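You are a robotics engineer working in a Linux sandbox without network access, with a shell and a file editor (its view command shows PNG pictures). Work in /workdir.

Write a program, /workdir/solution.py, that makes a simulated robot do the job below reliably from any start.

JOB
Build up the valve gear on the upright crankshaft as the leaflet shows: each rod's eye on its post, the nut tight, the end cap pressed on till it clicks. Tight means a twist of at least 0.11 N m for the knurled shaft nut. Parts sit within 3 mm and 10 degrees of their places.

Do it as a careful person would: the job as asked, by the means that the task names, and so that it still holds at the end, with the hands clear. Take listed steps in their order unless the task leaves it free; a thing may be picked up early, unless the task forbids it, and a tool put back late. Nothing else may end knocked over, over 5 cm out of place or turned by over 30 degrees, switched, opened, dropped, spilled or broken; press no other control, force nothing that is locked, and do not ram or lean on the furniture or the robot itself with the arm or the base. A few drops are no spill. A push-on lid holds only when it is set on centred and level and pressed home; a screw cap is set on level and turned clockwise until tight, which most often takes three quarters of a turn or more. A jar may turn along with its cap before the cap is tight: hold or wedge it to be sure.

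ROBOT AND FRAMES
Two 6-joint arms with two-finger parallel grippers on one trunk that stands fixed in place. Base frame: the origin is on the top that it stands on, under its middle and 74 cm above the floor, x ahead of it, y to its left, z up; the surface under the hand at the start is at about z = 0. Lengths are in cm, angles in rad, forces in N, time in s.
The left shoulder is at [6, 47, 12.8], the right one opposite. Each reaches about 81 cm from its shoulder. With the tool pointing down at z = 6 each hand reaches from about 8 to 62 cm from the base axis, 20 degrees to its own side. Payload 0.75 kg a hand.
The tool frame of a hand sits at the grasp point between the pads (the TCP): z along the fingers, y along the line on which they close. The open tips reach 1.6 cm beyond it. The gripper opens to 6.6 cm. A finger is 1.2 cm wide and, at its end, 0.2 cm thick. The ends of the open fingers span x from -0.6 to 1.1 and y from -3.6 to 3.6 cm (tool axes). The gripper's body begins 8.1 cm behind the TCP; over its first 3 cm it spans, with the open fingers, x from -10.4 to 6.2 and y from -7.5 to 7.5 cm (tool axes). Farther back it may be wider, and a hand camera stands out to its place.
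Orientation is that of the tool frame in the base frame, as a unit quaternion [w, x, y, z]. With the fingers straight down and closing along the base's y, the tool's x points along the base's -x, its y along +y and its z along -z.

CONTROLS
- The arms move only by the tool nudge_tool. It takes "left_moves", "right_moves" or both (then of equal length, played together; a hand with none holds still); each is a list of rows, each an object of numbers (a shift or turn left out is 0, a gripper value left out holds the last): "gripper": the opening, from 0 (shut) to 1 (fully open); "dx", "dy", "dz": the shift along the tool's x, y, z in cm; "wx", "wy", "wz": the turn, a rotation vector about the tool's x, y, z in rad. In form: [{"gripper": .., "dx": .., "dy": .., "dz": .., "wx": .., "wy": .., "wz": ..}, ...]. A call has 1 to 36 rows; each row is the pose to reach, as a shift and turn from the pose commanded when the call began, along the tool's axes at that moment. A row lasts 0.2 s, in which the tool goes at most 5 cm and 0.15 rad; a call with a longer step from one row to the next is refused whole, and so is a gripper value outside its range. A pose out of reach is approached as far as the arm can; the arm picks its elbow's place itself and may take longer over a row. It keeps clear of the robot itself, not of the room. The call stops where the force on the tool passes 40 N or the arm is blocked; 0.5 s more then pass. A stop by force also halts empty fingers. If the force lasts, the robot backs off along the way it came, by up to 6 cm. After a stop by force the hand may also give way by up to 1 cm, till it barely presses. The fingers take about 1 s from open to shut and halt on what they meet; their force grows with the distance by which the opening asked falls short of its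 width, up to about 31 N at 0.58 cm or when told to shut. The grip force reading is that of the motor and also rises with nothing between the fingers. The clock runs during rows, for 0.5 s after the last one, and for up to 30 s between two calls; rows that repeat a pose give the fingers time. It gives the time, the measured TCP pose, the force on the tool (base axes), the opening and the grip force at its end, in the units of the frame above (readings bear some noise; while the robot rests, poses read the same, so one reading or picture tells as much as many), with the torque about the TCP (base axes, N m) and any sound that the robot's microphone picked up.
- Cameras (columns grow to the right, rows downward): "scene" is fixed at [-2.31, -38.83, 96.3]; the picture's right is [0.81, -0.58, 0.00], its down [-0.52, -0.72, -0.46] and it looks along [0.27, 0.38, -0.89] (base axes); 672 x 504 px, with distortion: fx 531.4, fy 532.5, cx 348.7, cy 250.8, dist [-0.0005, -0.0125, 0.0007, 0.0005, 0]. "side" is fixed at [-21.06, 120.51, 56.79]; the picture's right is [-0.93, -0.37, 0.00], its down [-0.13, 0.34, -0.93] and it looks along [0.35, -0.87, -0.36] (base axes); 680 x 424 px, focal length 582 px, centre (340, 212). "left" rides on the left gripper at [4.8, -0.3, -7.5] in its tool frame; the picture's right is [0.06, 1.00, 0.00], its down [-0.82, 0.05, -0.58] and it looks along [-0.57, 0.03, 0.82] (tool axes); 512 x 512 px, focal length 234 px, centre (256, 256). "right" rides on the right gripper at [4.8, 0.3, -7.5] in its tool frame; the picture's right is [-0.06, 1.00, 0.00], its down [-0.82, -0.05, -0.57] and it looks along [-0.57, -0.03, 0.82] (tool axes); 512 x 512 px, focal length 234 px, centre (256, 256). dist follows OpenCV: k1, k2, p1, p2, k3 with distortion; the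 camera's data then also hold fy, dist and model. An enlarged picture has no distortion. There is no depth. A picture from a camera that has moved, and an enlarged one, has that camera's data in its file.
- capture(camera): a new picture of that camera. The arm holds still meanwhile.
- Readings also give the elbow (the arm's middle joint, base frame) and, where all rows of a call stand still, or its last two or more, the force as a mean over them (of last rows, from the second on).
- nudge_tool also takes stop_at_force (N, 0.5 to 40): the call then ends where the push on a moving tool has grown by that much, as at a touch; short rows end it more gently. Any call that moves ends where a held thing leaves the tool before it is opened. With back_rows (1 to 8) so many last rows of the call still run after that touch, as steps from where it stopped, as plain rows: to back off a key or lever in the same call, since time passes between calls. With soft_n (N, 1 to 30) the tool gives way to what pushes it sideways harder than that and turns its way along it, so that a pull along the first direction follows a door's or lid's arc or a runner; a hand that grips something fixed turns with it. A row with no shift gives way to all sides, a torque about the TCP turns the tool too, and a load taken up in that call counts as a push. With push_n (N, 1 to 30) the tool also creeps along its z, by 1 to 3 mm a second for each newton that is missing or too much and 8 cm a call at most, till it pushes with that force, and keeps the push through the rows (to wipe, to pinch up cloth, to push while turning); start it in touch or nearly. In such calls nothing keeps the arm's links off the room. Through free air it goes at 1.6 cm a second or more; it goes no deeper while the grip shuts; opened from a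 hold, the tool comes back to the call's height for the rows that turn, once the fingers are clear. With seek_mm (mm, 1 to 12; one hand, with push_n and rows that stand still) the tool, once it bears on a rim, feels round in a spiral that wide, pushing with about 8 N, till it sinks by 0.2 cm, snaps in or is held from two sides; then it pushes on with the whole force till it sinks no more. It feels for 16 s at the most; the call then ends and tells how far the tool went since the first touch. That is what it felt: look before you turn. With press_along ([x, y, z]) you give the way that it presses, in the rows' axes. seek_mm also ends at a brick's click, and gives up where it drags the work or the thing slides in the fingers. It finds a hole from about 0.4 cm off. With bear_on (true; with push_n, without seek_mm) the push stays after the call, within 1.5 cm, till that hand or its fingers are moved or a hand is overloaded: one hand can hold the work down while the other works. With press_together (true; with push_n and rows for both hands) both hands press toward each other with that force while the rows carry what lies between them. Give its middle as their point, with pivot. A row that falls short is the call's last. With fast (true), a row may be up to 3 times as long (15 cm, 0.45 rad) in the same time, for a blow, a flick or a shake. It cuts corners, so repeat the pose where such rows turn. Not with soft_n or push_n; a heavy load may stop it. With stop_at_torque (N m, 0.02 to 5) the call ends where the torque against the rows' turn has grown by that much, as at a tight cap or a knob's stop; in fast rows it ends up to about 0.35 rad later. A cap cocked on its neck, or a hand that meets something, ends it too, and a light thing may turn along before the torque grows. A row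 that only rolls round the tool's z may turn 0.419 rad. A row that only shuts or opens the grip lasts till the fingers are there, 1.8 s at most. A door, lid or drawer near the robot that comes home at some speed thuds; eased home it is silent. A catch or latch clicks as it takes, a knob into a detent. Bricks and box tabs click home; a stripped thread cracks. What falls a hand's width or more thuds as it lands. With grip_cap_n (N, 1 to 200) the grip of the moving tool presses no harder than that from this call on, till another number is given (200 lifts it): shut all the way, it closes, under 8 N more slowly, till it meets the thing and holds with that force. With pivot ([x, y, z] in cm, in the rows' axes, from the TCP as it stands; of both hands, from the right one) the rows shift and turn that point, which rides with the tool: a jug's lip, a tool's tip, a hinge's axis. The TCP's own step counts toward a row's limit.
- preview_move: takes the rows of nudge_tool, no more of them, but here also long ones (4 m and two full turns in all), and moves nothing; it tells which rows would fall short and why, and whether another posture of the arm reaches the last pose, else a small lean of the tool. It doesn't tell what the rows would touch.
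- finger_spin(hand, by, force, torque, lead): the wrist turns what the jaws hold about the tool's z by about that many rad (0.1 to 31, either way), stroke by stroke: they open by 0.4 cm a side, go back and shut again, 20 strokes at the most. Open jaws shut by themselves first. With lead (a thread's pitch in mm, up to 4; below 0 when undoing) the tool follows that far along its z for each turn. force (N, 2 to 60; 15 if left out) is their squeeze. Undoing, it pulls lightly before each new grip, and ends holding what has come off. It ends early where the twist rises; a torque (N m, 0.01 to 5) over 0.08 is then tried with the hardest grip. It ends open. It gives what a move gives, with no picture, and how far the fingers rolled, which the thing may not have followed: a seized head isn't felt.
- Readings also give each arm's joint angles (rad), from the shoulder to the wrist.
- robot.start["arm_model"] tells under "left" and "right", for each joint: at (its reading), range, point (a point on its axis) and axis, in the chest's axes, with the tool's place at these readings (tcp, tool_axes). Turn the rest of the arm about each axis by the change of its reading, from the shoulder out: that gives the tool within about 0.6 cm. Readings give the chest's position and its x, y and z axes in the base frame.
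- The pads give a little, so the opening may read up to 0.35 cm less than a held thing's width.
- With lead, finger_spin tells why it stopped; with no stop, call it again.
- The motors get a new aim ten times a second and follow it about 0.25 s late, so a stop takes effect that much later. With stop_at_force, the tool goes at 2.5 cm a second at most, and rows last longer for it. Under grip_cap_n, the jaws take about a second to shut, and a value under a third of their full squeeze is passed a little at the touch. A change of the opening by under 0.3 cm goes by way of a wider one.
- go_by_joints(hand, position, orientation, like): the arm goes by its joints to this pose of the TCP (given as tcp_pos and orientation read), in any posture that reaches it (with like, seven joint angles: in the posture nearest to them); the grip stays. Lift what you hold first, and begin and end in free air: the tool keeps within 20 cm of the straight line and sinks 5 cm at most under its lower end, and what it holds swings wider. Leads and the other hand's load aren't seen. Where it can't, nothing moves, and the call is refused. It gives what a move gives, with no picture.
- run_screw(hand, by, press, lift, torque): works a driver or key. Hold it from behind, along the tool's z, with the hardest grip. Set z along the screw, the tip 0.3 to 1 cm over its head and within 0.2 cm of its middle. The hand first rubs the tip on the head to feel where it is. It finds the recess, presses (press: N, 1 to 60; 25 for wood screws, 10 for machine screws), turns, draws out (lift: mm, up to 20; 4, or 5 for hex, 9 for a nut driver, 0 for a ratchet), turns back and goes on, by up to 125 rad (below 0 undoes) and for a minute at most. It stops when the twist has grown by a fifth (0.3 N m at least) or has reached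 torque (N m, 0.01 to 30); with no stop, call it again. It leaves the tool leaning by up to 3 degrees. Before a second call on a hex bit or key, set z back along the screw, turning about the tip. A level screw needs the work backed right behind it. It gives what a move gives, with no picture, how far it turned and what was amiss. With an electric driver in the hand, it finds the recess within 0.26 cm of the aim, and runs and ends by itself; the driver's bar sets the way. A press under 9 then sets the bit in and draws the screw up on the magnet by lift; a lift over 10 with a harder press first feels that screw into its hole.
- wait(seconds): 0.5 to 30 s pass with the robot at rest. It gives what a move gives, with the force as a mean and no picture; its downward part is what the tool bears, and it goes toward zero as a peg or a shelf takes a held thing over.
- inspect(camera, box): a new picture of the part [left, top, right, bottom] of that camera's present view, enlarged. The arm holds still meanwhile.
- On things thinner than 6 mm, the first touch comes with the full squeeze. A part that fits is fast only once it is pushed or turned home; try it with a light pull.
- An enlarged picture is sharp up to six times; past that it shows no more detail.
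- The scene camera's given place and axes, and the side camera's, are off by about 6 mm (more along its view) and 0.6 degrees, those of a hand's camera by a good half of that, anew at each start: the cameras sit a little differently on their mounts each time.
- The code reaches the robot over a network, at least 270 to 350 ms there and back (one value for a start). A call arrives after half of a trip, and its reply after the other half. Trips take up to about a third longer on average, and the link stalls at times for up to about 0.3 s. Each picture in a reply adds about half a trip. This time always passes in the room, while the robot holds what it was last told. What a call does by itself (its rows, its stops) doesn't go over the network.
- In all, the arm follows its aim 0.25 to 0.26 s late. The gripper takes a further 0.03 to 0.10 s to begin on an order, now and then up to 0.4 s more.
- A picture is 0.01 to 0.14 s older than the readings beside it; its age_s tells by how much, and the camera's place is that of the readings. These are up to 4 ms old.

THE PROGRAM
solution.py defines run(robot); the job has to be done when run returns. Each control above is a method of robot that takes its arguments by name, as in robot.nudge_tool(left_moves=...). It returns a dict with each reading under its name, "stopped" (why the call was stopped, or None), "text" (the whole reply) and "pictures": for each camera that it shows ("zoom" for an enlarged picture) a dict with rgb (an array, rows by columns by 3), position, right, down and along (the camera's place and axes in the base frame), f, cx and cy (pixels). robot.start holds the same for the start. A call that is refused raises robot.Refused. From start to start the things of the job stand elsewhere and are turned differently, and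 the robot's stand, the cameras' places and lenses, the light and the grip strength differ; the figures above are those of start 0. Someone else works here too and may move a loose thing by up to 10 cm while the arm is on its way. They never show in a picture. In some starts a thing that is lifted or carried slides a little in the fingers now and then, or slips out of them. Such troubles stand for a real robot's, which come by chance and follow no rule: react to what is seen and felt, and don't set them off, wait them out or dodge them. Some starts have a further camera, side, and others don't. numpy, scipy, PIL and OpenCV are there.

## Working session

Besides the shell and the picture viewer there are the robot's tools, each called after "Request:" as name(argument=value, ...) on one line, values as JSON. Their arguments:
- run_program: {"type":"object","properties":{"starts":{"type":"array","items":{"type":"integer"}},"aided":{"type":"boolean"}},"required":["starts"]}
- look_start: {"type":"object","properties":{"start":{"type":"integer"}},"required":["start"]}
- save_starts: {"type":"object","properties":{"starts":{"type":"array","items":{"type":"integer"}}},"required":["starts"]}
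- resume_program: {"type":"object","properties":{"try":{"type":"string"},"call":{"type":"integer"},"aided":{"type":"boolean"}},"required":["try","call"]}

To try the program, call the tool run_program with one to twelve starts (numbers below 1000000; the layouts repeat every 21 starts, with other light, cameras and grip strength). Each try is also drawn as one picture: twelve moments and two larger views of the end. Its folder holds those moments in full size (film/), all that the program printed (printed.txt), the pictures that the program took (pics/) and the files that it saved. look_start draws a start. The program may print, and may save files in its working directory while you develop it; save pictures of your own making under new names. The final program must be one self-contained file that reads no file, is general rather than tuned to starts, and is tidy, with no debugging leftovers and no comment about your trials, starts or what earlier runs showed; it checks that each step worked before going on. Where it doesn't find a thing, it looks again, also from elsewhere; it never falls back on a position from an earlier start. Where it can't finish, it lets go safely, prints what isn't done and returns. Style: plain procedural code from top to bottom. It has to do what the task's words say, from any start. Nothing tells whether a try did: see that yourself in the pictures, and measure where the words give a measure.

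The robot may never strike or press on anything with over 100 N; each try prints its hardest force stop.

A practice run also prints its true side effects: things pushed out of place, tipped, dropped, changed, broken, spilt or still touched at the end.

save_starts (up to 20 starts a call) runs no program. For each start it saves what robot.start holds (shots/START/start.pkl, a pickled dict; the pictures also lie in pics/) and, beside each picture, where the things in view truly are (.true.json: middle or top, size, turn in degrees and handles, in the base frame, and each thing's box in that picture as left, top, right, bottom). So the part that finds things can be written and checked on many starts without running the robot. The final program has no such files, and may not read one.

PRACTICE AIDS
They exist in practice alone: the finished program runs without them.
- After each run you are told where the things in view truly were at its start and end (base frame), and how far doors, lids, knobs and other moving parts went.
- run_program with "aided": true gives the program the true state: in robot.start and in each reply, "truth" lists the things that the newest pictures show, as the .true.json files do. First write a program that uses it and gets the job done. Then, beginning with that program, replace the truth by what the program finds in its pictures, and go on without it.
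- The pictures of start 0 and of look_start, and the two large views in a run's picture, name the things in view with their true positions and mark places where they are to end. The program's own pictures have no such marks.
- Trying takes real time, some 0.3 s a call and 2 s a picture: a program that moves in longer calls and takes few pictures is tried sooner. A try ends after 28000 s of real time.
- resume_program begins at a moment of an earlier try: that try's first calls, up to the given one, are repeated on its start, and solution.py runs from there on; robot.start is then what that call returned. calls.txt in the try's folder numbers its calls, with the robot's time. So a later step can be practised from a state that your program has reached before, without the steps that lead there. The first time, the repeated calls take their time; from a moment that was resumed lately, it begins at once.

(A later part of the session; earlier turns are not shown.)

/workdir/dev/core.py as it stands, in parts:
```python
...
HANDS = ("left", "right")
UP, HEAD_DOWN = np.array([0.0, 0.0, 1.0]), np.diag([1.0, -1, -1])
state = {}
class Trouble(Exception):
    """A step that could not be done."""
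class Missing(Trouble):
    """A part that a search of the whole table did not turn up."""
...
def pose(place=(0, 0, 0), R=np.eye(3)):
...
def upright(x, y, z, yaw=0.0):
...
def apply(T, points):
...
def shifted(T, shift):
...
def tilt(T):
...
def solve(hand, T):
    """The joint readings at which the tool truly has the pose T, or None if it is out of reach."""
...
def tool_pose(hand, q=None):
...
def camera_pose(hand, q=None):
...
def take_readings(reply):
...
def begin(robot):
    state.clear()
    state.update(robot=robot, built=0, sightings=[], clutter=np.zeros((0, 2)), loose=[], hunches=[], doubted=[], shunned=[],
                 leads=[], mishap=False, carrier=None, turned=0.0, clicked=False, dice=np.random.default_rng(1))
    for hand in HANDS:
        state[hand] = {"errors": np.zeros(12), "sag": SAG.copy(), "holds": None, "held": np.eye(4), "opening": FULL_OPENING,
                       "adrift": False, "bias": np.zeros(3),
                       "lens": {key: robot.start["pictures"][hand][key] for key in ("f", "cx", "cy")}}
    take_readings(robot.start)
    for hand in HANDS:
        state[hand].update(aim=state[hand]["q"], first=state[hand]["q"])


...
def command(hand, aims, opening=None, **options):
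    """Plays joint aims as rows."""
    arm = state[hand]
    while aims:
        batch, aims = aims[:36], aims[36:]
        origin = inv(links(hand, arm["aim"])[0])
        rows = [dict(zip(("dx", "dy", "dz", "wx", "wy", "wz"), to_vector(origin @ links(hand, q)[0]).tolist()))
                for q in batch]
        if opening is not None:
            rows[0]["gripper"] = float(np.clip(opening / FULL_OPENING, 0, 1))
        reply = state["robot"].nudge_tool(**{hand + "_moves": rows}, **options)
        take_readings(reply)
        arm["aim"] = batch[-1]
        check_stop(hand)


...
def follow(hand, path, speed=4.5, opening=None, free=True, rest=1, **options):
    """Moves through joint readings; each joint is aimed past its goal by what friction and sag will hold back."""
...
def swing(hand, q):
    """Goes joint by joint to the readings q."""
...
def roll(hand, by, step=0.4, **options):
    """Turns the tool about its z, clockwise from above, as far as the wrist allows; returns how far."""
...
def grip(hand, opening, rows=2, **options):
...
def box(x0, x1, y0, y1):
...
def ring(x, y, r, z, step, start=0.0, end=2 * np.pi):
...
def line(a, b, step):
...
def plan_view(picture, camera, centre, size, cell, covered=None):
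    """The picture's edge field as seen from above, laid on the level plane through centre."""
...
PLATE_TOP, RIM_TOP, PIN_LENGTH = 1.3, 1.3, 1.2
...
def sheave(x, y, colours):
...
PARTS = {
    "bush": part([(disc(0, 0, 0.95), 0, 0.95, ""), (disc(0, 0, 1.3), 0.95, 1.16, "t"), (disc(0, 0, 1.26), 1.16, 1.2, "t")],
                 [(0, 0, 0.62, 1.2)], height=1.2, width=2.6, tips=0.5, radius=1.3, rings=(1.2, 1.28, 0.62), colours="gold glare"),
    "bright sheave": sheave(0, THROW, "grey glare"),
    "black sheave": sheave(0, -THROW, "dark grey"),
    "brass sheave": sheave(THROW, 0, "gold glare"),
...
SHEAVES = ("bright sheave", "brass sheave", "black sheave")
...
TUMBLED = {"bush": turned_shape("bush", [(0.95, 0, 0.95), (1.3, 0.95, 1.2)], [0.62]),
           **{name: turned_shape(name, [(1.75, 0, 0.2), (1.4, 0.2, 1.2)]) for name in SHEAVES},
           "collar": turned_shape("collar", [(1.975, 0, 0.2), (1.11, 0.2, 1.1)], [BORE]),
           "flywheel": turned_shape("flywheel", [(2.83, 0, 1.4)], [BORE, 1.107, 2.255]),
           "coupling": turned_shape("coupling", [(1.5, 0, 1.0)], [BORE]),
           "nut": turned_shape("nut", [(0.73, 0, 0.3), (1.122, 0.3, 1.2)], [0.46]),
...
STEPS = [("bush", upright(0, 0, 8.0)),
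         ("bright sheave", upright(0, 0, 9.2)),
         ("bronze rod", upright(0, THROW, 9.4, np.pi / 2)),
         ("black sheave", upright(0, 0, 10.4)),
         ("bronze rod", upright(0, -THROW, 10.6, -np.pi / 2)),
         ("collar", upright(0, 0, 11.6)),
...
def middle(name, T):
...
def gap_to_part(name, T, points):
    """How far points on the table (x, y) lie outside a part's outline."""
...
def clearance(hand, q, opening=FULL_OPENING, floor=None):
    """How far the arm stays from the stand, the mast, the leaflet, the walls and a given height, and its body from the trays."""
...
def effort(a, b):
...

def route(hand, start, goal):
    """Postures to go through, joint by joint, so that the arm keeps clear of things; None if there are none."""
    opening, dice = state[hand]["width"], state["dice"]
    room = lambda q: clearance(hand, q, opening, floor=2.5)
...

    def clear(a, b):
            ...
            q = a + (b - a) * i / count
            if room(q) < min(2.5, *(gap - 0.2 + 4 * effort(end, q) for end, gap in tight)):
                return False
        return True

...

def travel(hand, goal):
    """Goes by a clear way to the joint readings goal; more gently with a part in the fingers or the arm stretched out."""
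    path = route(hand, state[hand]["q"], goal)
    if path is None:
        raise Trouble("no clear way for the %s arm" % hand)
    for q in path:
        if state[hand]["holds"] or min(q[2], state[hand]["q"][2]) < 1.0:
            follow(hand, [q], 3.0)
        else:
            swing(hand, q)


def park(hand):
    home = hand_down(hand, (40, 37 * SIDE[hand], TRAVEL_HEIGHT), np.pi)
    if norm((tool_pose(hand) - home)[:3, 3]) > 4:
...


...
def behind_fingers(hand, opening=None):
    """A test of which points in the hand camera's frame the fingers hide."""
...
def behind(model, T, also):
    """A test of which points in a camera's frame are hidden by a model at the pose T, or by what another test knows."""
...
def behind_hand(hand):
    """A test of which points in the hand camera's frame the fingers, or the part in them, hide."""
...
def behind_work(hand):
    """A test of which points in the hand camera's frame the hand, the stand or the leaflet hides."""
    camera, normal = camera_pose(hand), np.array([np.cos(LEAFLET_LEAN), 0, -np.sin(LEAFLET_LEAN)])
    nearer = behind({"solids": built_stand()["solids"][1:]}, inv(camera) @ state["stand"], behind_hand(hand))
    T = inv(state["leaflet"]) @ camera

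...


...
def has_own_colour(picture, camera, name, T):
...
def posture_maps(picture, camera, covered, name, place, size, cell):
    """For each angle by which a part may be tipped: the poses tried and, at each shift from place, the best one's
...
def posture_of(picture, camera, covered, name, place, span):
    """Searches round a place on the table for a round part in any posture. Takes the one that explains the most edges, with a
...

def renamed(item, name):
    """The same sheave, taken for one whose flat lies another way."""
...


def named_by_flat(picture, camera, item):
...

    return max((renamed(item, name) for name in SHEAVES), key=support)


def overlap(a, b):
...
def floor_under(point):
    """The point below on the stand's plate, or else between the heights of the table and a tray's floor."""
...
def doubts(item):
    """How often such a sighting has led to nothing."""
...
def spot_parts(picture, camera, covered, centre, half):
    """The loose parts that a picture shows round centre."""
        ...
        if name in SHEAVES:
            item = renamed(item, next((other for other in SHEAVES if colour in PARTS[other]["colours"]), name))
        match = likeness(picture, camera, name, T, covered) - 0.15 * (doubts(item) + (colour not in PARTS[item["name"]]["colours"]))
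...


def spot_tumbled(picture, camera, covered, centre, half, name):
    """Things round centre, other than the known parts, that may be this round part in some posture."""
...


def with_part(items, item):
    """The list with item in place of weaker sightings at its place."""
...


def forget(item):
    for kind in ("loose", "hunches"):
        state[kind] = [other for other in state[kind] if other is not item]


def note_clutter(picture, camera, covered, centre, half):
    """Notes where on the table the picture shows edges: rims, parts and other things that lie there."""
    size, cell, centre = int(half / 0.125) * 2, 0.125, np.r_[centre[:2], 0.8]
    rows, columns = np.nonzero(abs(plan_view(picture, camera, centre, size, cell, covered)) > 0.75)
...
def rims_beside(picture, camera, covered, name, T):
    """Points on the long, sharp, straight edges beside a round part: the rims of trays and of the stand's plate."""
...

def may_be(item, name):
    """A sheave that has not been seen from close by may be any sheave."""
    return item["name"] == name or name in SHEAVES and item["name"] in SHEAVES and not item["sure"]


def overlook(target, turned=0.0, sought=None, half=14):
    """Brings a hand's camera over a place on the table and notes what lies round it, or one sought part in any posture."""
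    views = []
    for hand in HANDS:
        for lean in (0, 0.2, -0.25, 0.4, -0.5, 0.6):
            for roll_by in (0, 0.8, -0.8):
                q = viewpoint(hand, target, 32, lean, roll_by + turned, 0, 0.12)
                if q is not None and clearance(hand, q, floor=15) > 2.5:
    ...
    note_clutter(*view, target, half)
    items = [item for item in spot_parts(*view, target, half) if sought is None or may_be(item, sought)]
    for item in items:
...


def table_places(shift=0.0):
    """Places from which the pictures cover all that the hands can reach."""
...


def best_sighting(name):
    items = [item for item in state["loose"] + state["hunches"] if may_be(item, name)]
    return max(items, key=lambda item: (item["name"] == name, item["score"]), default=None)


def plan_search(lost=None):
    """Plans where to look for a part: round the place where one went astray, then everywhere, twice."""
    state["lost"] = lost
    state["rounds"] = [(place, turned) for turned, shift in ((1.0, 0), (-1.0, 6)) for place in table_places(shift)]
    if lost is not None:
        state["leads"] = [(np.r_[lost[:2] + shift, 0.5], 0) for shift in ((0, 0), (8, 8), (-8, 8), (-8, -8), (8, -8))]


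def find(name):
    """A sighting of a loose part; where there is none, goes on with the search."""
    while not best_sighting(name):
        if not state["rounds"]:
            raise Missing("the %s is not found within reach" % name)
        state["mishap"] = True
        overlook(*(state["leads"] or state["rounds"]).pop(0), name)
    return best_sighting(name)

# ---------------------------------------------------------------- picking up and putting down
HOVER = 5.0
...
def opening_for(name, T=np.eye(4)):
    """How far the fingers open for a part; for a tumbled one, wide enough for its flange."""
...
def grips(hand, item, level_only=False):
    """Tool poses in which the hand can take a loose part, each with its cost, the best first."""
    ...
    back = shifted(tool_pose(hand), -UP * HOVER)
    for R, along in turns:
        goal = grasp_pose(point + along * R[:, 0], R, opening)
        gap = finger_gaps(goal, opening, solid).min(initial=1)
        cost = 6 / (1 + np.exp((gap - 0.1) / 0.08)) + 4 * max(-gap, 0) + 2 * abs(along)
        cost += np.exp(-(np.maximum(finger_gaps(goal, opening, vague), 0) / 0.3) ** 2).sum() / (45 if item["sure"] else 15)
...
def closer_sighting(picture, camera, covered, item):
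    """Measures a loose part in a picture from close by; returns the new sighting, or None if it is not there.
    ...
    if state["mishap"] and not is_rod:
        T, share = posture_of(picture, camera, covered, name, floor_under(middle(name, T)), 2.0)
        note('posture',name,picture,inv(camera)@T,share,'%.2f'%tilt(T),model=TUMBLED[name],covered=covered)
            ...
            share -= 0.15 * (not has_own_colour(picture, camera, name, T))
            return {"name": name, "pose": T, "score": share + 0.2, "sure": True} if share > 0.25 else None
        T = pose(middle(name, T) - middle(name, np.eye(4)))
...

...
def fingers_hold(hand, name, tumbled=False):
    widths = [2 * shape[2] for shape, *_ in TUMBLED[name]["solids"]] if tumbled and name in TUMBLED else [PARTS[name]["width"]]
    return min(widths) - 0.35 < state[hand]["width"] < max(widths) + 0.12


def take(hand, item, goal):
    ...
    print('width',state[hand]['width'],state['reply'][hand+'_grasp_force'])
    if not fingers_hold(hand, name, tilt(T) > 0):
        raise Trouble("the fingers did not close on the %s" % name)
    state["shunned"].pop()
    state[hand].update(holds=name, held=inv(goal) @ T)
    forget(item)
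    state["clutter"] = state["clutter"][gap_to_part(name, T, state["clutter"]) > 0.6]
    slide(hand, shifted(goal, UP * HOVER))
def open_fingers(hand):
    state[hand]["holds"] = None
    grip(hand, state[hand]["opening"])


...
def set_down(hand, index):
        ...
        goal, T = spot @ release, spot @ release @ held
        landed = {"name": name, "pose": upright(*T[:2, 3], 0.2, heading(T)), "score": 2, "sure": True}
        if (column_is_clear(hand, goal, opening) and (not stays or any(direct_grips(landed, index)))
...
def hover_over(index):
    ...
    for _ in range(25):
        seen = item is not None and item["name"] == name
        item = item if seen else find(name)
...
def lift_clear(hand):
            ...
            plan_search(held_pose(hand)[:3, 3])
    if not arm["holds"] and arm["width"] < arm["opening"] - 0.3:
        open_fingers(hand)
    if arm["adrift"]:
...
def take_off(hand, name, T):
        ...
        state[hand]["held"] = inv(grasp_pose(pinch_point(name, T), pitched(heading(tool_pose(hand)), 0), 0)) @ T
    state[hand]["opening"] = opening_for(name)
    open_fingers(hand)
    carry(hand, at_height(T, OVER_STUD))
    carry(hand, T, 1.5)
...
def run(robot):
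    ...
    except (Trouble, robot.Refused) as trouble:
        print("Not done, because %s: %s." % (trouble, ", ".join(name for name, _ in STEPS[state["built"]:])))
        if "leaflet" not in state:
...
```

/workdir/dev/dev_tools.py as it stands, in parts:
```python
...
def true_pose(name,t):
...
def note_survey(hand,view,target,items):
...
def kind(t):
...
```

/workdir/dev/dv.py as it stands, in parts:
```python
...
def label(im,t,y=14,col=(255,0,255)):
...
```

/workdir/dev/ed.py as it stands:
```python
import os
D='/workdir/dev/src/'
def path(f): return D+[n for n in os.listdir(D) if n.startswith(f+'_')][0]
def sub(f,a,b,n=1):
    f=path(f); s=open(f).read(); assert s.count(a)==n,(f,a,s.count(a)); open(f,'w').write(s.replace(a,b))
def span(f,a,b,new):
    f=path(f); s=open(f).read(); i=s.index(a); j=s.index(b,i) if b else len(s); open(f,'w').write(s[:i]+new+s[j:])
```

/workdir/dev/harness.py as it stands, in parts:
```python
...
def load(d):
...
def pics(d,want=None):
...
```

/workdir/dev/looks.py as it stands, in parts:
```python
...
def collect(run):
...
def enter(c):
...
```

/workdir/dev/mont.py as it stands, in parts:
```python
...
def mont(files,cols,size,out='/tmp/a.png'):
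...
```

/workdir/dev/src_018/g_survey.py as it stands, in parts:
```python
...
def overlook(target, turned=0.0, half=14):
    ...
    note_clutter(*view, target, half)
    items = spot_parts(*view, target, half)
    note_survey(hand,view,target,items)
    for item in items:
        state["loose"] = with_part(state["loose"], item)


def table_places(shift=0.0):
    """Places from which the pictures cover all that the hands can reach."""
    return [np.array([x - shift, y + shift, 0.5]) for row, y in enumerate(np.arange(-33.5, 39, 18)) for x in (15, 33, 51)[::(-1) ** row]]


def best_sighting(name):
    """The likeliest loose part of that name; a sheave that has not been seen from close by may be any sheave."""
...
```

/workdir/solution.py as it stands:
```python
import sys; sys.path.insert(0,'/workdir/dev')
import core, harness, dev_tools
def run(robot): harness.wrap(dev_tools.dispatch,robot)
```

View /tmp/a.png

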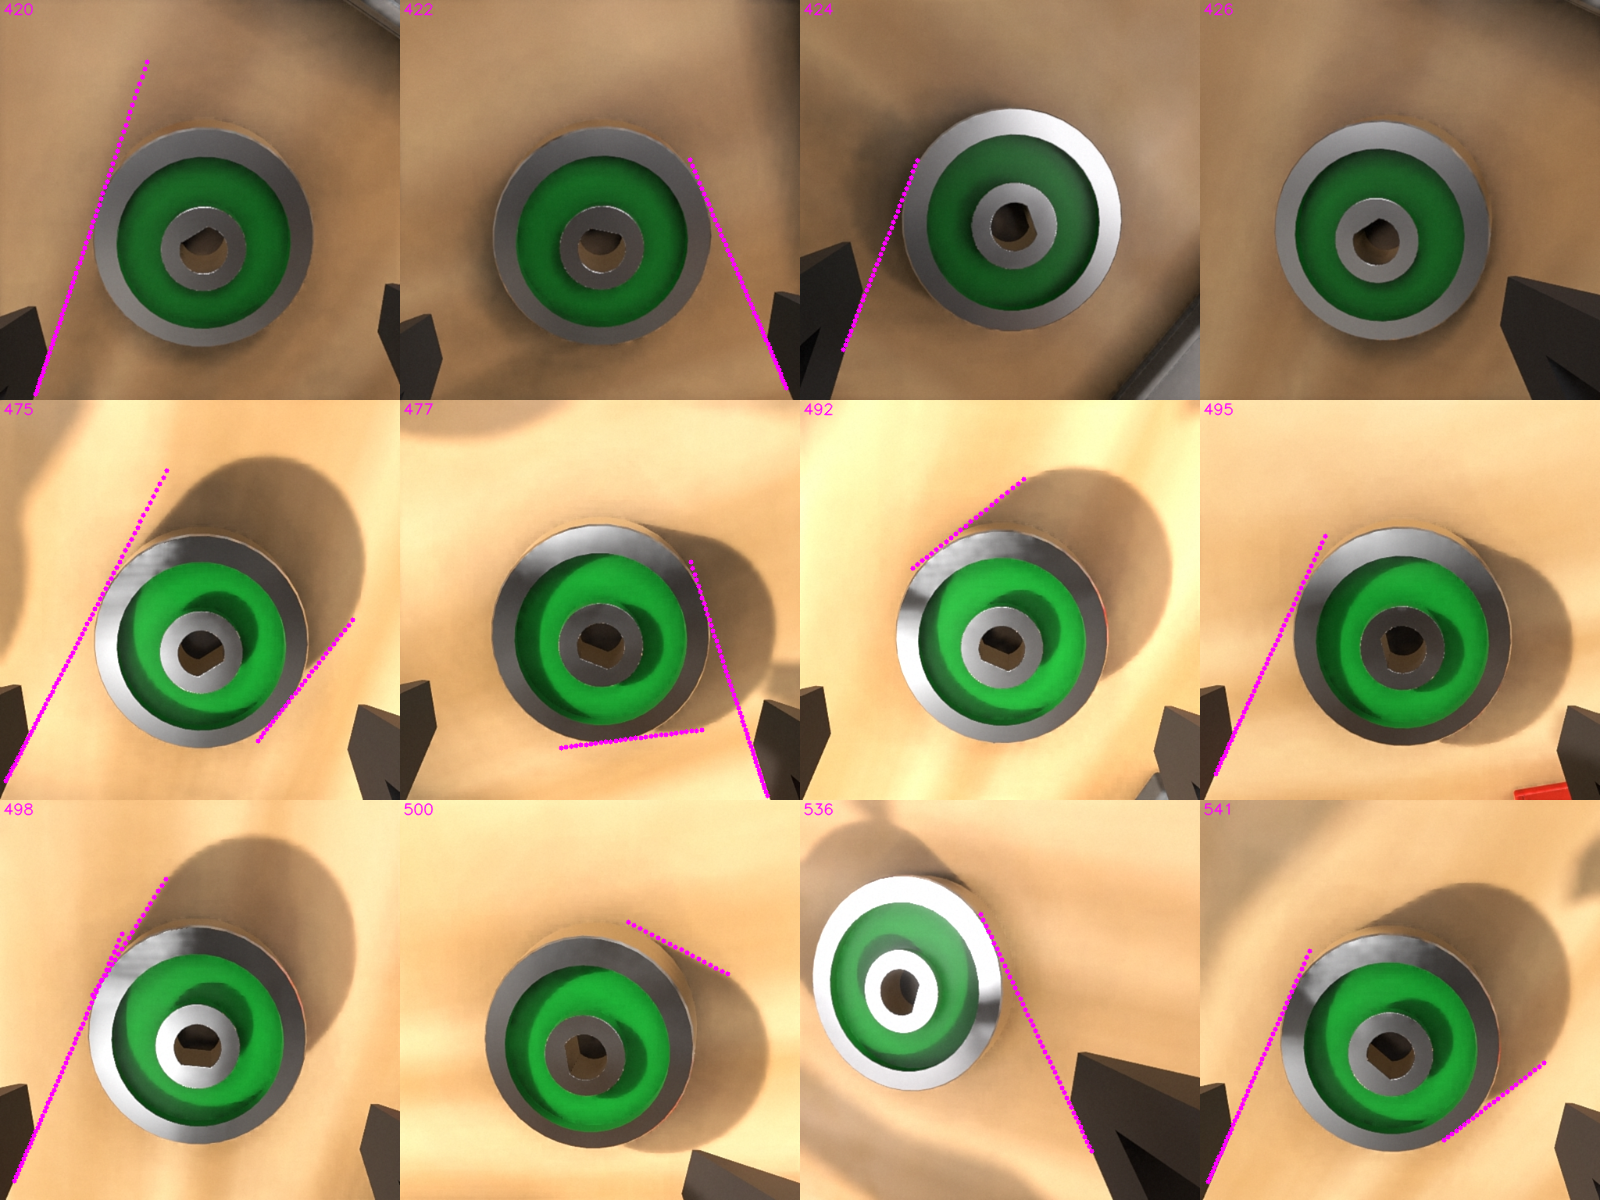

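```bash
cd /workdir; cat dev/rims.py | head -50; cat /tmp/g.py | head -40
```

```text
import sys; sys.path.insert(0,'/workdir/dev')
from looks import *
C=pickle.load(open('/tmp/looks.pkl','rb'))
def rim_points(c):
    out=[]
    for t in c['trays']:
        a,b=np.array(t['size'][:2])/2-0.15; T=upright(*t['centre'][:2],1.3,np.radians(t['yaw'])); B=box(-a,a,-b,b)
        for p,q in zip(B,np.roll(B,-1,0)): out.append(apply(T,line([*p,0],[*q,0],0.1)[0]))
    # shift from the true frame into the program's
    return np.vstack(out)+np.r_[(middle(c['name'],c['item']['pose'])-middle(c['name'],c['true']))[:2],0]
def rim_gap(c): return gap_to_part(c['name'],c['item']['pose'],rim_points(c)[:,:2]).min()
if __name__=='__main__':
    N=[c for c in C if rim_gap(c)<0.9 and not PARTS[c['name']]['length']]; print(len(N))
    ims=[]
    for c in N[::max(1,len(N)//20)][:20]:
        h,cam,cov=enter(c); ctr=middle(c['name'],c['item']['pose']); half=min(PARTS[c['name']]['radius']+2.2,5)
        note_clutter(c['pic'],cam,cov,ctr,half+1); near=state['clutter']; near=near[gap_to_part(c['name'],c['item']['pose'],near)>0.35]
        im=cv2.resize(c['pic']['rgb'][:,:,::-1],(256,256),interpolation=cv2.INTER_AREA); k=256/len(c['pic']['rgb'])
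        for u in pixels(c['pic'],apply(inv(cam),np.c_[near,np.full(len(near),0.8)])): cv2.circle(im,tuple(int(v*k) for v in np.clip(u,-1e4,1e4)),1,(255,0,255),-1)
        ims.append(label(im,'%s %d %.1f'%(c['run'][-7:],c['n'],rim_gap(c)),col=(255,255,0)))
    mont(ims,5,256)
import sys; sys.path.insert(0,'/workdir/dev')
from rims import *
import core; core.note=lambda *a,**k:0
def true_rims(c):
    out=[]
    for t in c['trays']:
        for d in (0,0.15,0.3):
            a,b=np.array(t['size'][:2])/2-d; T=upright(*t['centre'][:2],1.3,np.radians(t['yaw'])); B=box(-a,a,-b,b)
            for p,q in zip(B,np.roll(B,-1,0)): out.append(apply(T,line([*p,0],[*q,0],0.1)[0]))
    return np.vstack(out)+np.r_[(middle(c['name'],c['item']['pose'])-middle(c['name'],c['true']))[:2],0]
N=[c for c in C if rim_gap(c)<1.6 and not PARTS[c['name']]['length']]
N=[c for i,c in enumerate(N) if i==0 or (c['run'],c['name'])!=(N[i-1]['run'],N[i-1]['name'])]
print(len(N))
for c in N:
    h,cam,cov=enter(c); it=dict(c['item']); name=it['name']; pic=dict(c['pic']); t0=time.time()
    note_clutter(pic,cam,cov,middle(name,it['pose']),min(PARTS[name]['radius']+2.2,5)+1)
    it['rims']=rims_beside(pic,cam,cov,name,it['pose']); t1=time.time()
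    idx=c['step'] if STEPS[c['step']][0]==name else [n for n,_ in STEPS].index(name)
    hand,goal,direct=best_grip(it,idx); R=true_rims(c); op=opening_for(name); t2=time.time()
    best=max(finger_gaps(grasp_pose(pinch_point(name,it['pose']),pitched(y,0),op),op,R).min() for y in np.arange(0,6.28,0.05))
    print(c['run'][-7:],c['n'],name,'rim %.2f'%rim_gap(c),'n',len(it['rims']),'direct',direct,'lean %.2f'%np.arccos(-goal[2,2]),'seen %.2f true %.2f best %.2f'%(finger_gaps(goal,op,it['rims']).min(initial=1),finger_gaps(goal,op,R).min(),best),'%.1f %.1f'%(t1-t0,t2-t1))
```

```bash
cd /workdir; cat > /tmp/rf.py <<'EOF'
import sys; sys.path.insert(0,'/workdir/dev')
from rims import *
import core, looks, dev_tools; core.note=lambda *a,**k:0
def true_rims(c):
    out=[]
    for t in c['trays']:
        for d in (0,0.15,0.3):
            a,b=np.array(t['size'][:2])/2-d; T=upright(*t['centre'][:2],1.3,np.radians(t['yaw'])); B=box(-a,a,-b,b)
            for p,q in zip(B,np.roll(B,-1,0)): out.append(apply(T,line([*p,0],[*q,0],0.1)[0]))
    out=np.vstack(out)+np.r_[(middle(c['name'],c['item']['pose'])-middle(c['name'],c['true']))[:2],0]
    B=box(-4.78,7.75,-9.46,9.46)
    return np.vstack([out]+[apply(state['stand'],line([*p,1.3],[*q,1.3],0.1)[0]) for p,q in zip(B,np.roll(B,-1,0))])
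def lines(picture, camera, covered, name, T):
    size, cell, centre, turns = 260, 0.05, np.r_[middle(name, T)[:2], RIM_TOP], np.radians(np.arange(180))
    field = plan_view(picture, camera, centre, size, cell, covered)
    rows, columns = np.nonzero(abs(field) > 0.15)
    at, value = columns + 1j * rows - size // 2 * (1 + 1j), field[rows, columns]
    keep = abs(at) * cell > PARTS[name]["radius"]
    at, value = at[keep], value[keep]
    agreeing = [(value * np.exp(-2j * a)).real > 0.95 * abs(value) for a in turns]
    turned = [at[use] * np.exp(-1j * a) for a, use in zip(turns, agreeing)]
    lengths = np.array([np.bincount(np.rint(p.real).astype(int) + size, abs(value[use]) * cell, 2 * size) for p, use in zip(turned, agreeing)], float)
    lengths -= ndimage.uniform_filter1d(lengths, 9, axis=1)
    for i, j in zip(*np.nonzero((lengths == ndimage.maximum_filter(lengths, (15, 5))) & (lengths > 1.2))):
        if abs(j - size) * cell > PARTS[name]["radius"] - 0.1:
            al=turned[i].imag[abs(turned[i].real - (j - size)) < 1]
            ends = np.percentile(al, [2, 98]); points=(j - size + 1j * np.arange(*ends, 3)) * np.exp(1j * turns[i]) * cell
            yield np.c_[points.real, points.imag, np.zeros(len(points))] + centre, lengths[i,j], len(np.unique(al//4))*0.2, abs(j-size)*cell-PARTS[name]['radius']
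extra=[]
for c in looks.collect('/workdir/runs/021_start22'):
    if c['name']!='flywheel' or c['score']<0.9: continue
    h,cam,cov=enter(c); g=tool_pose(h); pic=dict(c['pic'])
    t=[t for t in pic['truth'] if dev_tools.kind(t)=='flywheel'][0]; c['true']=dev_tools.true_pose('flywheel',t); c['item']=closer_sighting(pic,cam,cov,dict(name='flywheel',pose=c['true']))
    if c['item']: extra.append(c)
rows=[]; per=[]
for c in extra+C:
    name=c['item']['name']
    if name not in TUMBLED or len(c['trays'])<2: continue
    h,cam,cov=enter(c); pic=dict(c['pic']); R=true_rims(c); tree=cKDTree(R[:,:2]); gap=gap_to_part(name,c['item']['pose'],R[:,:2]).min()
    for k,cv in enumerate((cov,behind_fingers(h,state[h]['width']-0.7))):
        best=0
        for P,L,occ,d in lines(pic,cam,cv,name,c['item']['pose']):
            dist=tree.query(P[:,:2])[0]; true=np.median(dist)<0.2
            if d<1.3: rows.append((k,true,np.median(dist)<0.9,L,occ,d))
            if true and d<gap+0.3: best=max(best,occ)
        if gap<1.0: per.append((k,gap,best))
rows=np.array(rows,float); per=np.array(per)
for k in (0,1):
    r=rows[rows[:,0]==k]
    print(k,'false occ',np.sort(r[r[:,2]==0,4]).round(1)); print('near-rim occ',np.sort(r[(r[:,2]==1)&(r[:,1]==0),4]).round(1)); print('best true occ',np.sort(per[per[:,0]==k,2]).round(1))
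EOF
timeout 560 python3 /tmp/rf.py
```

```text
0 false occ [2.2 2.6 2.8 3.  3.  3.2 3.2 3.2 3.2 3.2 3.2 3.4 3.4 3.4 3.4 3.6 3.6 3.6 3.8 3.8 3.8 3.8 3.8 3.8 3.8 3.8 3.8 4.  4.  4.  4.  4.  4.  4.  4.  4.4 4.4 4.4 4.6 5.  5.  5.2 5.2 5.2 5.4 5.8 5.8 5.8 5.8
 5.8 6.2 6.2 6.4 6.6 7.  8.  8.8]
near-rim occ [5.  5.  5.2 5.4 5.4 5.6 5.6 5.6 5.8 5.8 5.8 6.  6.  6.2 6.4 6.6 6.6 6.6 6.6 6.6 6.8 6.8 6.8 7.  7.2 7.2 7.2 7.2 7.2 7.4 7.4 7.6 7.8 8.6 8.8 8.8 9.4]
best true occ [ 0.   5.6  5.6  5.8  5.8  6.   6.4  6.4  6.4  6.6  6.6  6.6  7.   7.2  7.2  7.2  7.4  7.4  7.6  7.6  7.6  7.6  7.8  7.8  7.8  7.8  7.8  7.8  7.8  7.8  7.8  7.8  8.   8.   8.   8.   8.   8.   8.
  8.2  8.2  8.2  8.4  8.6  8.6  8.6  8.6  8.8  9.   9.   9.   9.   9.   9.   9.   9.2  9.2  9.2  9.2  9.4 10.6]
1 false occ [2.2 2.6 3.  3.2 3.2 3.2 3.2 3.4 3.4 3.4 3.6 3.6 3.6 3.8 3.8 4.  4.  4.4 5.  5.4 5.8 6.2 6.2 6.4 6.6 7.  8.8]
near-rim occ [5.  5.  5.2 5.4 5.4 5.6 5.6 5.6 5.8 5.8 5.8 6.  6.  6.2 6.2 6.4 6.6 6.6 6.6 6.8 6.8 6.8 7.  7.2 7.2 7.2 7.2 7.2 7.4 7.4 7.6 7.8 8.6 8.8 8.8 9.2]
best true occ [ 5.6  5.6  5.8  5.8  6.   6.2  6.4  6.4  6.4  6.6  6.6  6.6  7.   7.2  7.2  7.2  7.4  7.4  7.6  7.6  7.6  7.6  7.6  7.8  7.8  7.8  7.8  7.8  7.8  7.8  7.8  7.8  8.   8.   8.   8.   8.   8.   8.
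  8.2  8.2  8.2  8.4  8.4  8.4  8.6  8.6  8.6  8.8  8.8  8.8  8.8  8.8  8.8  8.8  8.8  9.   9.2  9.2  9.4 10.6]
```

```bash
cd /workdir; cat > /tmp/v.py <<'EOF'
import sys; sys.path.insert(0,'/workdir/dev')
from dv import *
import harness
run=sys.argv[1]; want=[int(a) for a in sys.argv[3:]]; k=int(sys.argv[2])
mont([label(cv2.resize(p['rgb'][:,:,::-1],(k,k)),str(p['n'])) for p in harness.pics('/workdir/runs/'+run,want)],1500//k,k)
EOF
python3 /tmp/v.py 021_start210 500 219 265 272 320 382 387
```

```text
(no output)
```

View /tmp/a.png

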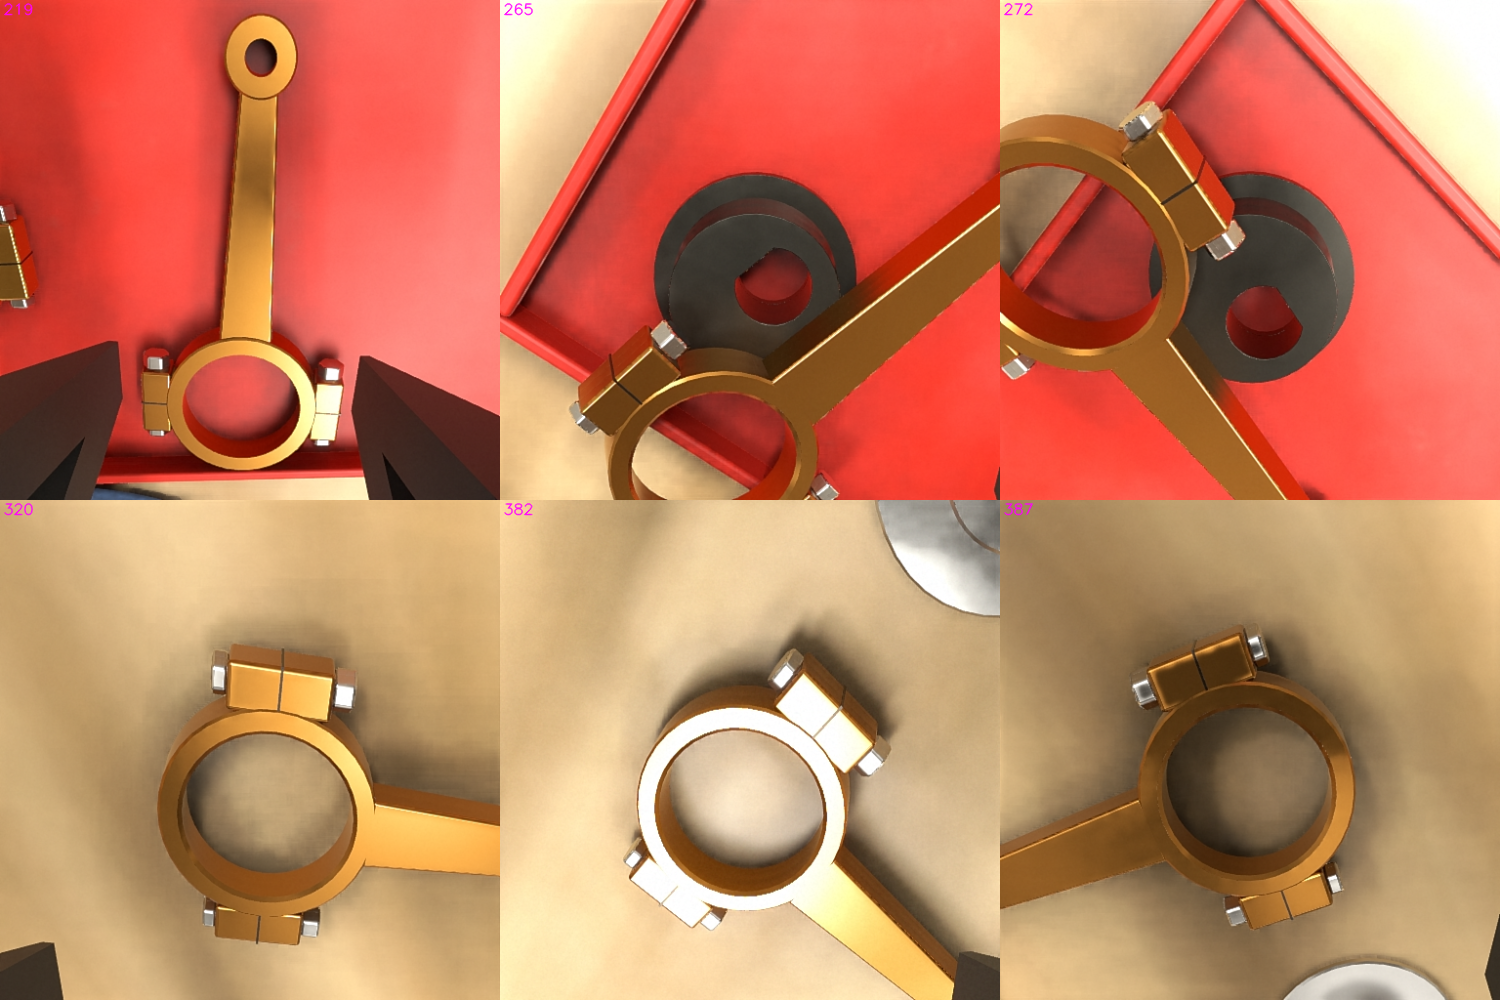

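```bash
cd /workdir; grep -E "LOST" runs/01[5-8]*/out.txt runs/020*/out.txt runs/021_start22/out.txt | cut -c1-200; grep -h -B2 "width " runs/020*/out.txt runs/021_start22/out.txt | grep -E "take|width" | awk '/take/{n=$3" "$4} /width/{print n, $3}' | sed -E 's/ (left|right)//' | sort | uniq -c | awk '{$1=$1};1' | tr '\n' ';'
```

```text
runs/016_start2/out.txt:[434] LOST flywheel [13.967  6.029 23.394] 0.0 [([12.1, 1.8, 0.7], -102.0, 0)]
runs/016_start3/out.txt:[432] LOST nut [ 26.043 -17.229   6.268] 0.0 [([43.8, -5.5, 1.5], 74.0, 90)]
runs/020_start11/out.txt:[146] LOST black sheave [37.037 31.514 24.721] 0.0 [([50.2, 35.1, 1.0], 180.0, 15)]
runs/020_start11/out.txt:[232] LOST collar [ 12.96  -23.546   5.205] 0.0 [([13.9, -23.5, 0.6], -131.0, 0), ([30.0, -9.1, 1.0], -136.0, 0)]
runs/020_start11/out.txt:[245] LOST collar [23.573 -7.533 13.86 ] 0.0 [([13.9, -23.5, 0.6], -131.0, 0), ([27.2, -7.9, 1.0], -51.0, 0)]
runs/020_start11/out.txt:[522] LOST nut [9.831 9.818 5.698] 0.0 [([10.6, 10.0, 0.6], 133.0, 0)]
runs/020_start12/out.txt:[68] LOST bush [41.24  18.91   5.075] 0.0 [([42.4, 19.8, 0.6], 163.0, 0)]
runs/020_start12/out.txt:[232] LOST collar [14.042  3.756  5.386] 0.0 [([13.4, 4.0, 0.6], -176.0, 0), ([11.0, -2.2, 0.6], -112.0, 0)]
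runs/021_start22/out.txt:[109] LOST bright sheave [ 9.661 29.098  5.225] 0.0 [([10.0, 29.0, 0.6], -80.0, 0)]
runs/021_start22/out.txt:[152] LOST bronze rod [29.415 22.9    5.577] 0.0 [([32.7, 21.3, 0.9], -24.0, 0), ([35.0, 33.7, 0.9], -90.0, 0)]
2 black sheave 2.66;3 black sheave 2.67;2 black sheave 2.68;3 black sheave 2.69;2 black sheave 2.7;1 black sheave 2.72;1 brass sheave 2.67;1 brass sheave 2.68;6 brass sheave 2.69;11 brass sheave 2.7;2 bright sheave 2.66;1 bright sheave 2.67;2 bright sheave 2.68;4 bright sheave 2.69;4 bright sheave 2.7;2 bronze rod 0.99;5 bronze rod 1.0;4 bronze rod 1.01;5 bronze rod 1.02;8 bronze rod 1.03;1 bronze rod 1.04;1 bush 0.0;5 bush 2.46;2 bush 2.47;1 bush 2.48;2 bush 2.5;3 bush 2.51;1 cap 0.0;4 cap 1.48;7 cap 1.5;2 cap 1.51;3 cap 1.52;3 collar 2.05;5 collar 2.06;4 collar 2.07;14 collar 2.08;14 collar 2.09;1 coupling 2.85;1 coupling 2.87;4 coupling 2.88;7 coupling 2.89;3 coupling 2.9;2 flywheel 0.0;1 flywheel 0.26;1 flywheel 0.67;1 flywheel 0.7;2 flywheel 5.6;4 flywheel 5.61;10 flywheel 5.62;4 flywheel 5.63;1 flywheel 5.64;4 flywheel 5.66;1 flywheel 5.73;2 flywheel 5.97;1 green rod 0.84;1 green rod 0.96;2 green rod 0.97;2 green rod 0.98;7 green rod 0.99;1 green rod 1.0;2 nut 2.11;2 nut 2.12;5 nut 2.13;5 nut 2.14;1 nut 2.15;3 nut 2.16;1 nut 2.17;
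```

```bash
cd /workdir; cat > /tmp/e1.py <<'EOF'
import sys; sys.path.insert(0,'/workdir/dev')
from ed import *
sub('f','''inv(camera) @ state["stand"], behind_hand(hand))
    T = inv(state["leaflet"])''','''inv(camera) @ state["stand"], fingers)
    T = inv(state["leaflet"])''')
sub('f','''    nearer = behind({"solids"''','''    fingers = behind_fingers(hand, state[hand]["width"] - 0.7)
    nearer = behind({"solids"''')
sub('f','frame the hand, the stand or the leaflet hides','frame the empty hand, the stand or the leaflet hides')
sub('g','''        if abs(j - size) * cell > PARTS[name]["radius"] - 0.1:
            ends = np.percentile(turned[i].imag[abs(turned[i].real - (j - size)) < 1], [2, 98])
            points = np.r_[points, (j - size + 1j * np.arange(*ends, 3)) * np.exp(1j * turns[i]) * cell]
''','''        along = turned[i].imag[abs(turned[i].real - (j - size)) < 1]
        if abs(j - size) * cell > PARTS[name]["radius"] - 0.1 and len(np.unique(along // 4)) * 4 * cell > 4.9:
            points = np.r_[points, (j - size + 1j * np.arange(*np.percentile(along, [2, 98]), 3)) * np.exp(1j * turns[i]) * cell]
''')
sub('h','''    for R, along in turns:
        goal =''','''    for R, along in turns:
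        if max(abs(R[2, 1]), abs(R[:, 1] @ T[:3, 2])) * PARTS[name]["width"] > 0.6:
            continue
        goal =''')
sub('h','''floor_under(middle(name, T)), 2.0)''','''floor_under(middle(name, T)), max(2.0, 1.2 * PARTS[name]["radius"]))''')
sub('h','''"sure": True} if share > 0.25 else None''','''"sure": True} if share > PARTS[name]["least"] - 0.12 else None''')
sub('h','''    widths = [2 * shape[2] for shape, *_ in TUMBLED[name]["solids"]] if tumbled and name in TUMBLED else [PARTS[name]["width"]]
    return min(widths) - 0.35 < state[hand]["width"] < max(widths) + 0.12
''','''    if tumbled and name in TUMBLED:
        return any(-0.35 < state[hand]["width"] - 2 * shape[2] < 0.03 for shape, *_ in TUMBLED[name]["solids"])
    return -0.35 < state[hand]["width"] - PARTS[name]["width"] < 0.12
''')
sub('h','''    if not fingers_hold(hand, name, tilt(T) > 0):
        raise Trouble("the fingers did not close on the %s" % name)
    state["shunned"].pop()
    state[hand].update(holds=name, held=inv(goal) @ T)
    forget(item)
''','''    forget(item)
    if not fingers_hold(hand, name, tilt(T) > 0):
        state["doubted"] += [item] * (state[hand]["width"] > 0.9)
        plan_search(level[:3, 3])
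        raise Trouble("the fingers did not close on the %s" % name)
    state["shunned"].pop()
    state[hand].update(holds=name, held=inv(goal) @ T)
''')
sub('b','''    arm = state[hand]
    while aims:''','''    arm = state[hand]
    arm["shut"] = arm["shut"] if opening is None else opening == 0
    while aims:''')
sub('b','''"adrift": False, "bias"''','''"shut": False, "adrift": False, "bias"''')
sub('k','''    if not arm["holds"] and arm["width"] < arm["opening"] - 0.3:
''','''    if arm["shut"] and not arm["holds"]:
''')
sub('h','''    grip(hand, state[hand]["opening"])
''','''    grip(hand, max(state[hand]["opening"], state[hand]["width"] + 0.6))
''')
sub('k','''    state[hand]["opening"] = opening_for(name)
    open_fingers(hand)
''','''    state[hand]["opening"] = opening_for(name)
    grip(hand, opening_for(name))
''')
# accounting
sub('g','''def renamed(item, name):''','''def parts_left():
    return [name for name, _ in STEPS[state["built"]:]]


def sheaves_left():
    return [name for name in parts_left() if name in SHEAVES] or SHEAVES


def renamed(item, name):''')
sub('g','for name in SHEAVES), key=support)','for name in sheaves_left()), key=support)')
sub('g','''renamed(item, next((other for other in SHEAVES if colour in PARTS[other]["colours"]), name))''','''renamed(item, max(sheaves_left(), key=lambda other: colour in PARTS[other]["colours"]))''')
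span('g','def spot_tumbled','def with_part','''def spot_tumbled(picture, camera, covered, centre, half, name, known):
    """Things round centre, other than the known parts, that may be this round part in some posture."""
    size, cell, found = 32 * int(half / 1.6 + 2), 0.1, []
    scores = np.max([scores for _, _, scores in posture_maps(picture, camera, covered, name, floor_under(centre), size, cell)], 0)
    rows, columns = np.nonzero((scores == ndimage.maximum_filter(scores, 21)) & (scores > 0.8))
    aside = np.rint(ring(0, 0, (PARTS[name]["radius"] + 0.8) / cell, 0, 1)[0]).astype(int)
    scores[rows, columns] -= 0.7 * scores[(rows[:, None] + aside[:, 1]) % size, (columns[:, None] + aside[:, 0]) % size].max(1)
    places = (np.c_[columns, rows] - size // 2)[np.argsort(-scores[rows, columns])] * cell + centre[:2]
    for other in known:
        places = places[gap_to_part(other["name"], other["pose"], places) > 0]
    for place in places[:6]:
        T, share = posture_of(picture, camera, covered, name, floor_under(np.r_[place, 0]), 0.8)
        item = {"name": name, "pose": T, "sure": False}
        score = share - 0.15 * (doubts(item) + (not has_own_colour(picture, camera, name, T)))
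        print('hunch',name,place,'%.2f %.2f %.2f'%(share,score,tilt(T)))
        if score > 0.27 and not any(overlap(item, other) for other in known):
            found.append({**item, "score": score / 2, "stray": True})
    return found


''')
span('g','def may_be','def overlook','''def may_be(item, name):
    """A sheave that has not been seen upright from close by may be any sheave."""
    return item["name"] == name or name in SHEAVES and item["name"] in SHEAVES and (not item["sure"] or tilt(item["pose"]) > 0)


def unaccounted(name):
    """Whether more parts of this kind are still to be put on than have been sighted."""
    kin = SHEAVES if name in SHEAVES else [name]
    return sum(other in kin for other in parts_left()) > sum(item["name"] in kin for item in state["loose"] + state["hunches"])


''')
span('g','    items = [item for item in spot_parts(*view','def table_places','''    items = spot_parts(*view, target, half)
    for item in items:
        if sought is None or may_be(item, sought) or unaccounted(item["name"]):
            stray = sought is not None and not any(overlap(item, other) and not other.get("stray") for other in state["loose"])
            state["loose"] = with_part(state["loose"], {**item, "stray": stray})
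    known = [item for item in state["loose"] if item["score"] > 0.55] + [item for item in items if item["score"] > 0.72]
    if sought in TUMBLED and not any(item["name"] == sought and item.get("stray") for item in known):
        state["hunches"] += spot_tumbled(*view, target, half, sought, known)
    note_survey(hand,view,target,items+state["hunches"])


''')
span('g','def best_sighting',None,'''def best_sighting(name):
    """The likeliest loose part of that name; one that has gone astray comes first, as it may lie on another."""
    items = [item for item in state["loose"] + state["hunches"] if may_be(item, name)]
    return max(items, key=lambda item: (item.get("stray", False), item["name"] == name, item["score"]), default=None)


def plan_search(lost=None):
    """Plans where to look for a part: round the place where one went astray, then everywhere, twice."""
    shifts = () if lost is None else ((0, 0), (9, 9), (-9, 9), (-9, -9), (9, -9))
    state.update(lost=lost, leads=[(np.r_[lost[:2] + shift, 0.5], 0) for shift in shifts],
                 rounds=[(place, turned) for turned, shift in ((1.0, 0), (-1.0, 6)) for place in table_places(shift)])


def find(name):
    """A sighting of a loose part; where one is lacking, goes on with the search."""
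    while not best_sighting(name) or state["leads"] and unaccounted(name):
        if not state["rounds"]:
            raise Missing("the %s is not found within reach" % name)
        state["mishap"] = True
        overlook(*(state["leads"] or state["rounds"]).pop(0), name)
    return best_sighting(name)
''')
sub('h','seen = item is not None and item["name"] == name','seen = item is not None and may_be(item, name)')
sub('h','''2, "sure": True}''','''2, "sure": True, "stray": True}''')
sub('k','''", ".join(name for name, _ in STEPS[state["built"]:])''','''", ".join(parts_left())''')
EOF
python3 /tmp/e1.py; python3 dev/build.py; python3 dev/undef.py
cat > /tmp/r1.py <<'EOF'
import sys; sys.path.insert(0,'/workdir/dev')
from dv import *
import harness, core, dev_tools
core.note=lambda *a,**k:0
run='/workdir/runs/021_start210'
d,_=pickle.load(open(run+'/state_step1.pkl','rb')); state.clear(); state.update(d)
p=harness.pics(run,[171])[0]; take_readings(p['read']); h=p['cam']; state['shunned']=[]
cam=camera_pose(h); it=closer_sighting(p,cam,behind_work(h),dict(name='bright sheave',pose=pose([37.5,5.5,0])))
it['looks']=1; it['rims']=rims_beside(p,cam,behind_work(h),it['name'],it['pose']); state['loose']=[o for o in state['loose'] if not overlap(o,it)]
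print(h,state[h]['q'],clearance(h,state[h]['q']),state['stand'][:3,3])
for hand in HANDS:
  for cost,goal in islice(grips(hand,it),4):
    q=solve(hand,shifted(goal,UP*HOVER)); t0=time.time()
    print(hand,'%.2f'%cost,q,'%.2f %.2f'%(clearance(hand,q,4.5),clearance(hand,q,6.6)),[route(hand,state[hand]['q'],q) is not None for _ in range(2)],'%.1f'%(time.time()-t0))
EOF
timeout 400 python3 /tmp/r1.py
```

```text
undefined {'note_survey', 'save', 'note'} unused {'run', '_'}
left [ 0.93   1.     0.487 -0.038  1.92   2.192] 1.5556044830840383 [28.603  9.536  0.   ]
left 1.37 [0.858 0.804 0.864 0.152 1.607 0.857] 1.48 1.13 [True, True] 1.7
left 2.05 [0.852 0.781 0.907 0.167 1.569 0.949] 1.14 0.80 [False, True] 2.6
left 2.05 [0.807 0.975 0.586 0.3   1.854 0.863] 1.59 1.06 [False, False] 5.2
left 2.24 [ 0.814  0.946  0.635  0.3    1.834 -2.279] 1.52 0.98 [False, False] 5.5Traceback (most recent call last):
  File "/tmp/e1.py", line 138, in <module>
    sub('h','''2, "sure": True}''','''2, "sure": True, "stray": True}''')
    ~~~^^^^^^^^^^^^^^^^^^^^^^^^^^^^^^^^^^^^^^^^^^^^^^^^^^^^^^^^^^^^^^^^^^
  File "/workdir/dev/ed.py", line 5, in sub
    f=path(f); s=open(f).read(); assert s.count(a)==n,(f,a,s.count(a)); open(f,'w').write(s.replace(a,b))
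                                        ^^^^^^^^^^^^^
AssertionError: ('/workdir/dev/src/h_handle.py', '2, "sure": True}', 2)
```

```bash
cd /workdir; cat > /tmp/e1.py <<'EOF'
import sys; sys.path.insert(0,'/workdir/dev')
from ed import *
sub('h','''"score": 2, "sure": True}''','''"score": 2, "sure": True, "stray": True}''')
sub('k','''", ".join(name for name, _ in STEPS[state["built"]:])''','''", ".join(parts_left())''')
sub('e','def route(hand, start, goal):','def route(hand, start, goal, margin=2.5):')
sub('e','min(2.5, *(gap - 0.2 + 4 * effort(end, q)','min(margin, *(gap - 0.2 + 1.6 * margin * effort(end, q)')
span('e','def travel','def park','''def travel(hand, goal):
    """Goes by a clear way to the joint readings goal; more gently with a part in the fingers, the arm stretched or little room."""
    roomy = route(hand, state[hand]["q"], goal)
    path = roomy or route(hand, state[hand]["q"], goal, 1.2)
    if path is None:
        raise Trouble("no clear way for the %s arm" % hand)
    for q in path:
        if state[hand]["holds"] or min(q[2], state[hand]["q"][2]) < 1.0 or not roomy:
            follow(hand, [q], 3.0 if roomy else 1.5)
        else:
            swing(hand, q)


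''')
EOF
python3 /tmp/e1.py; python3 dev/build.py; python3 dev/undef.py
sed -i 's/route(hand,state\[hand\]\[.q.\],q) is/route(hand,state[hand]["q"],q,1.2) is/' /tmp/r1.py; timeout 400 python3 /tmp/r1.py
```

```text
undefined {'note_survey', 'save', 'note'} unused {'_', 'run'}
left [ 0.93   1.     0.487 -0.038  1.92   2.192] 1.5556044830840383 [28.603  9.536  0.   ]
left 1.37 [0.858 0.804 0.864 0.152 1.607 0.857] 1.48 1.13 [True, True] 0.4
left 2.05 [0.852 0.781 0.907 0.167 1.569 0.949] 1.14 0.80 [True, True] 0.4
left 2.05 [0.807 0.975 0.586 0.3   1.854 0.863] 1.59 1.06 [True, True] 0.3
left 2.24 [ 0.814  0.946  0.635  0.3    1.834 -2.279] 1.52 0.98 [True, True] 1.3
```

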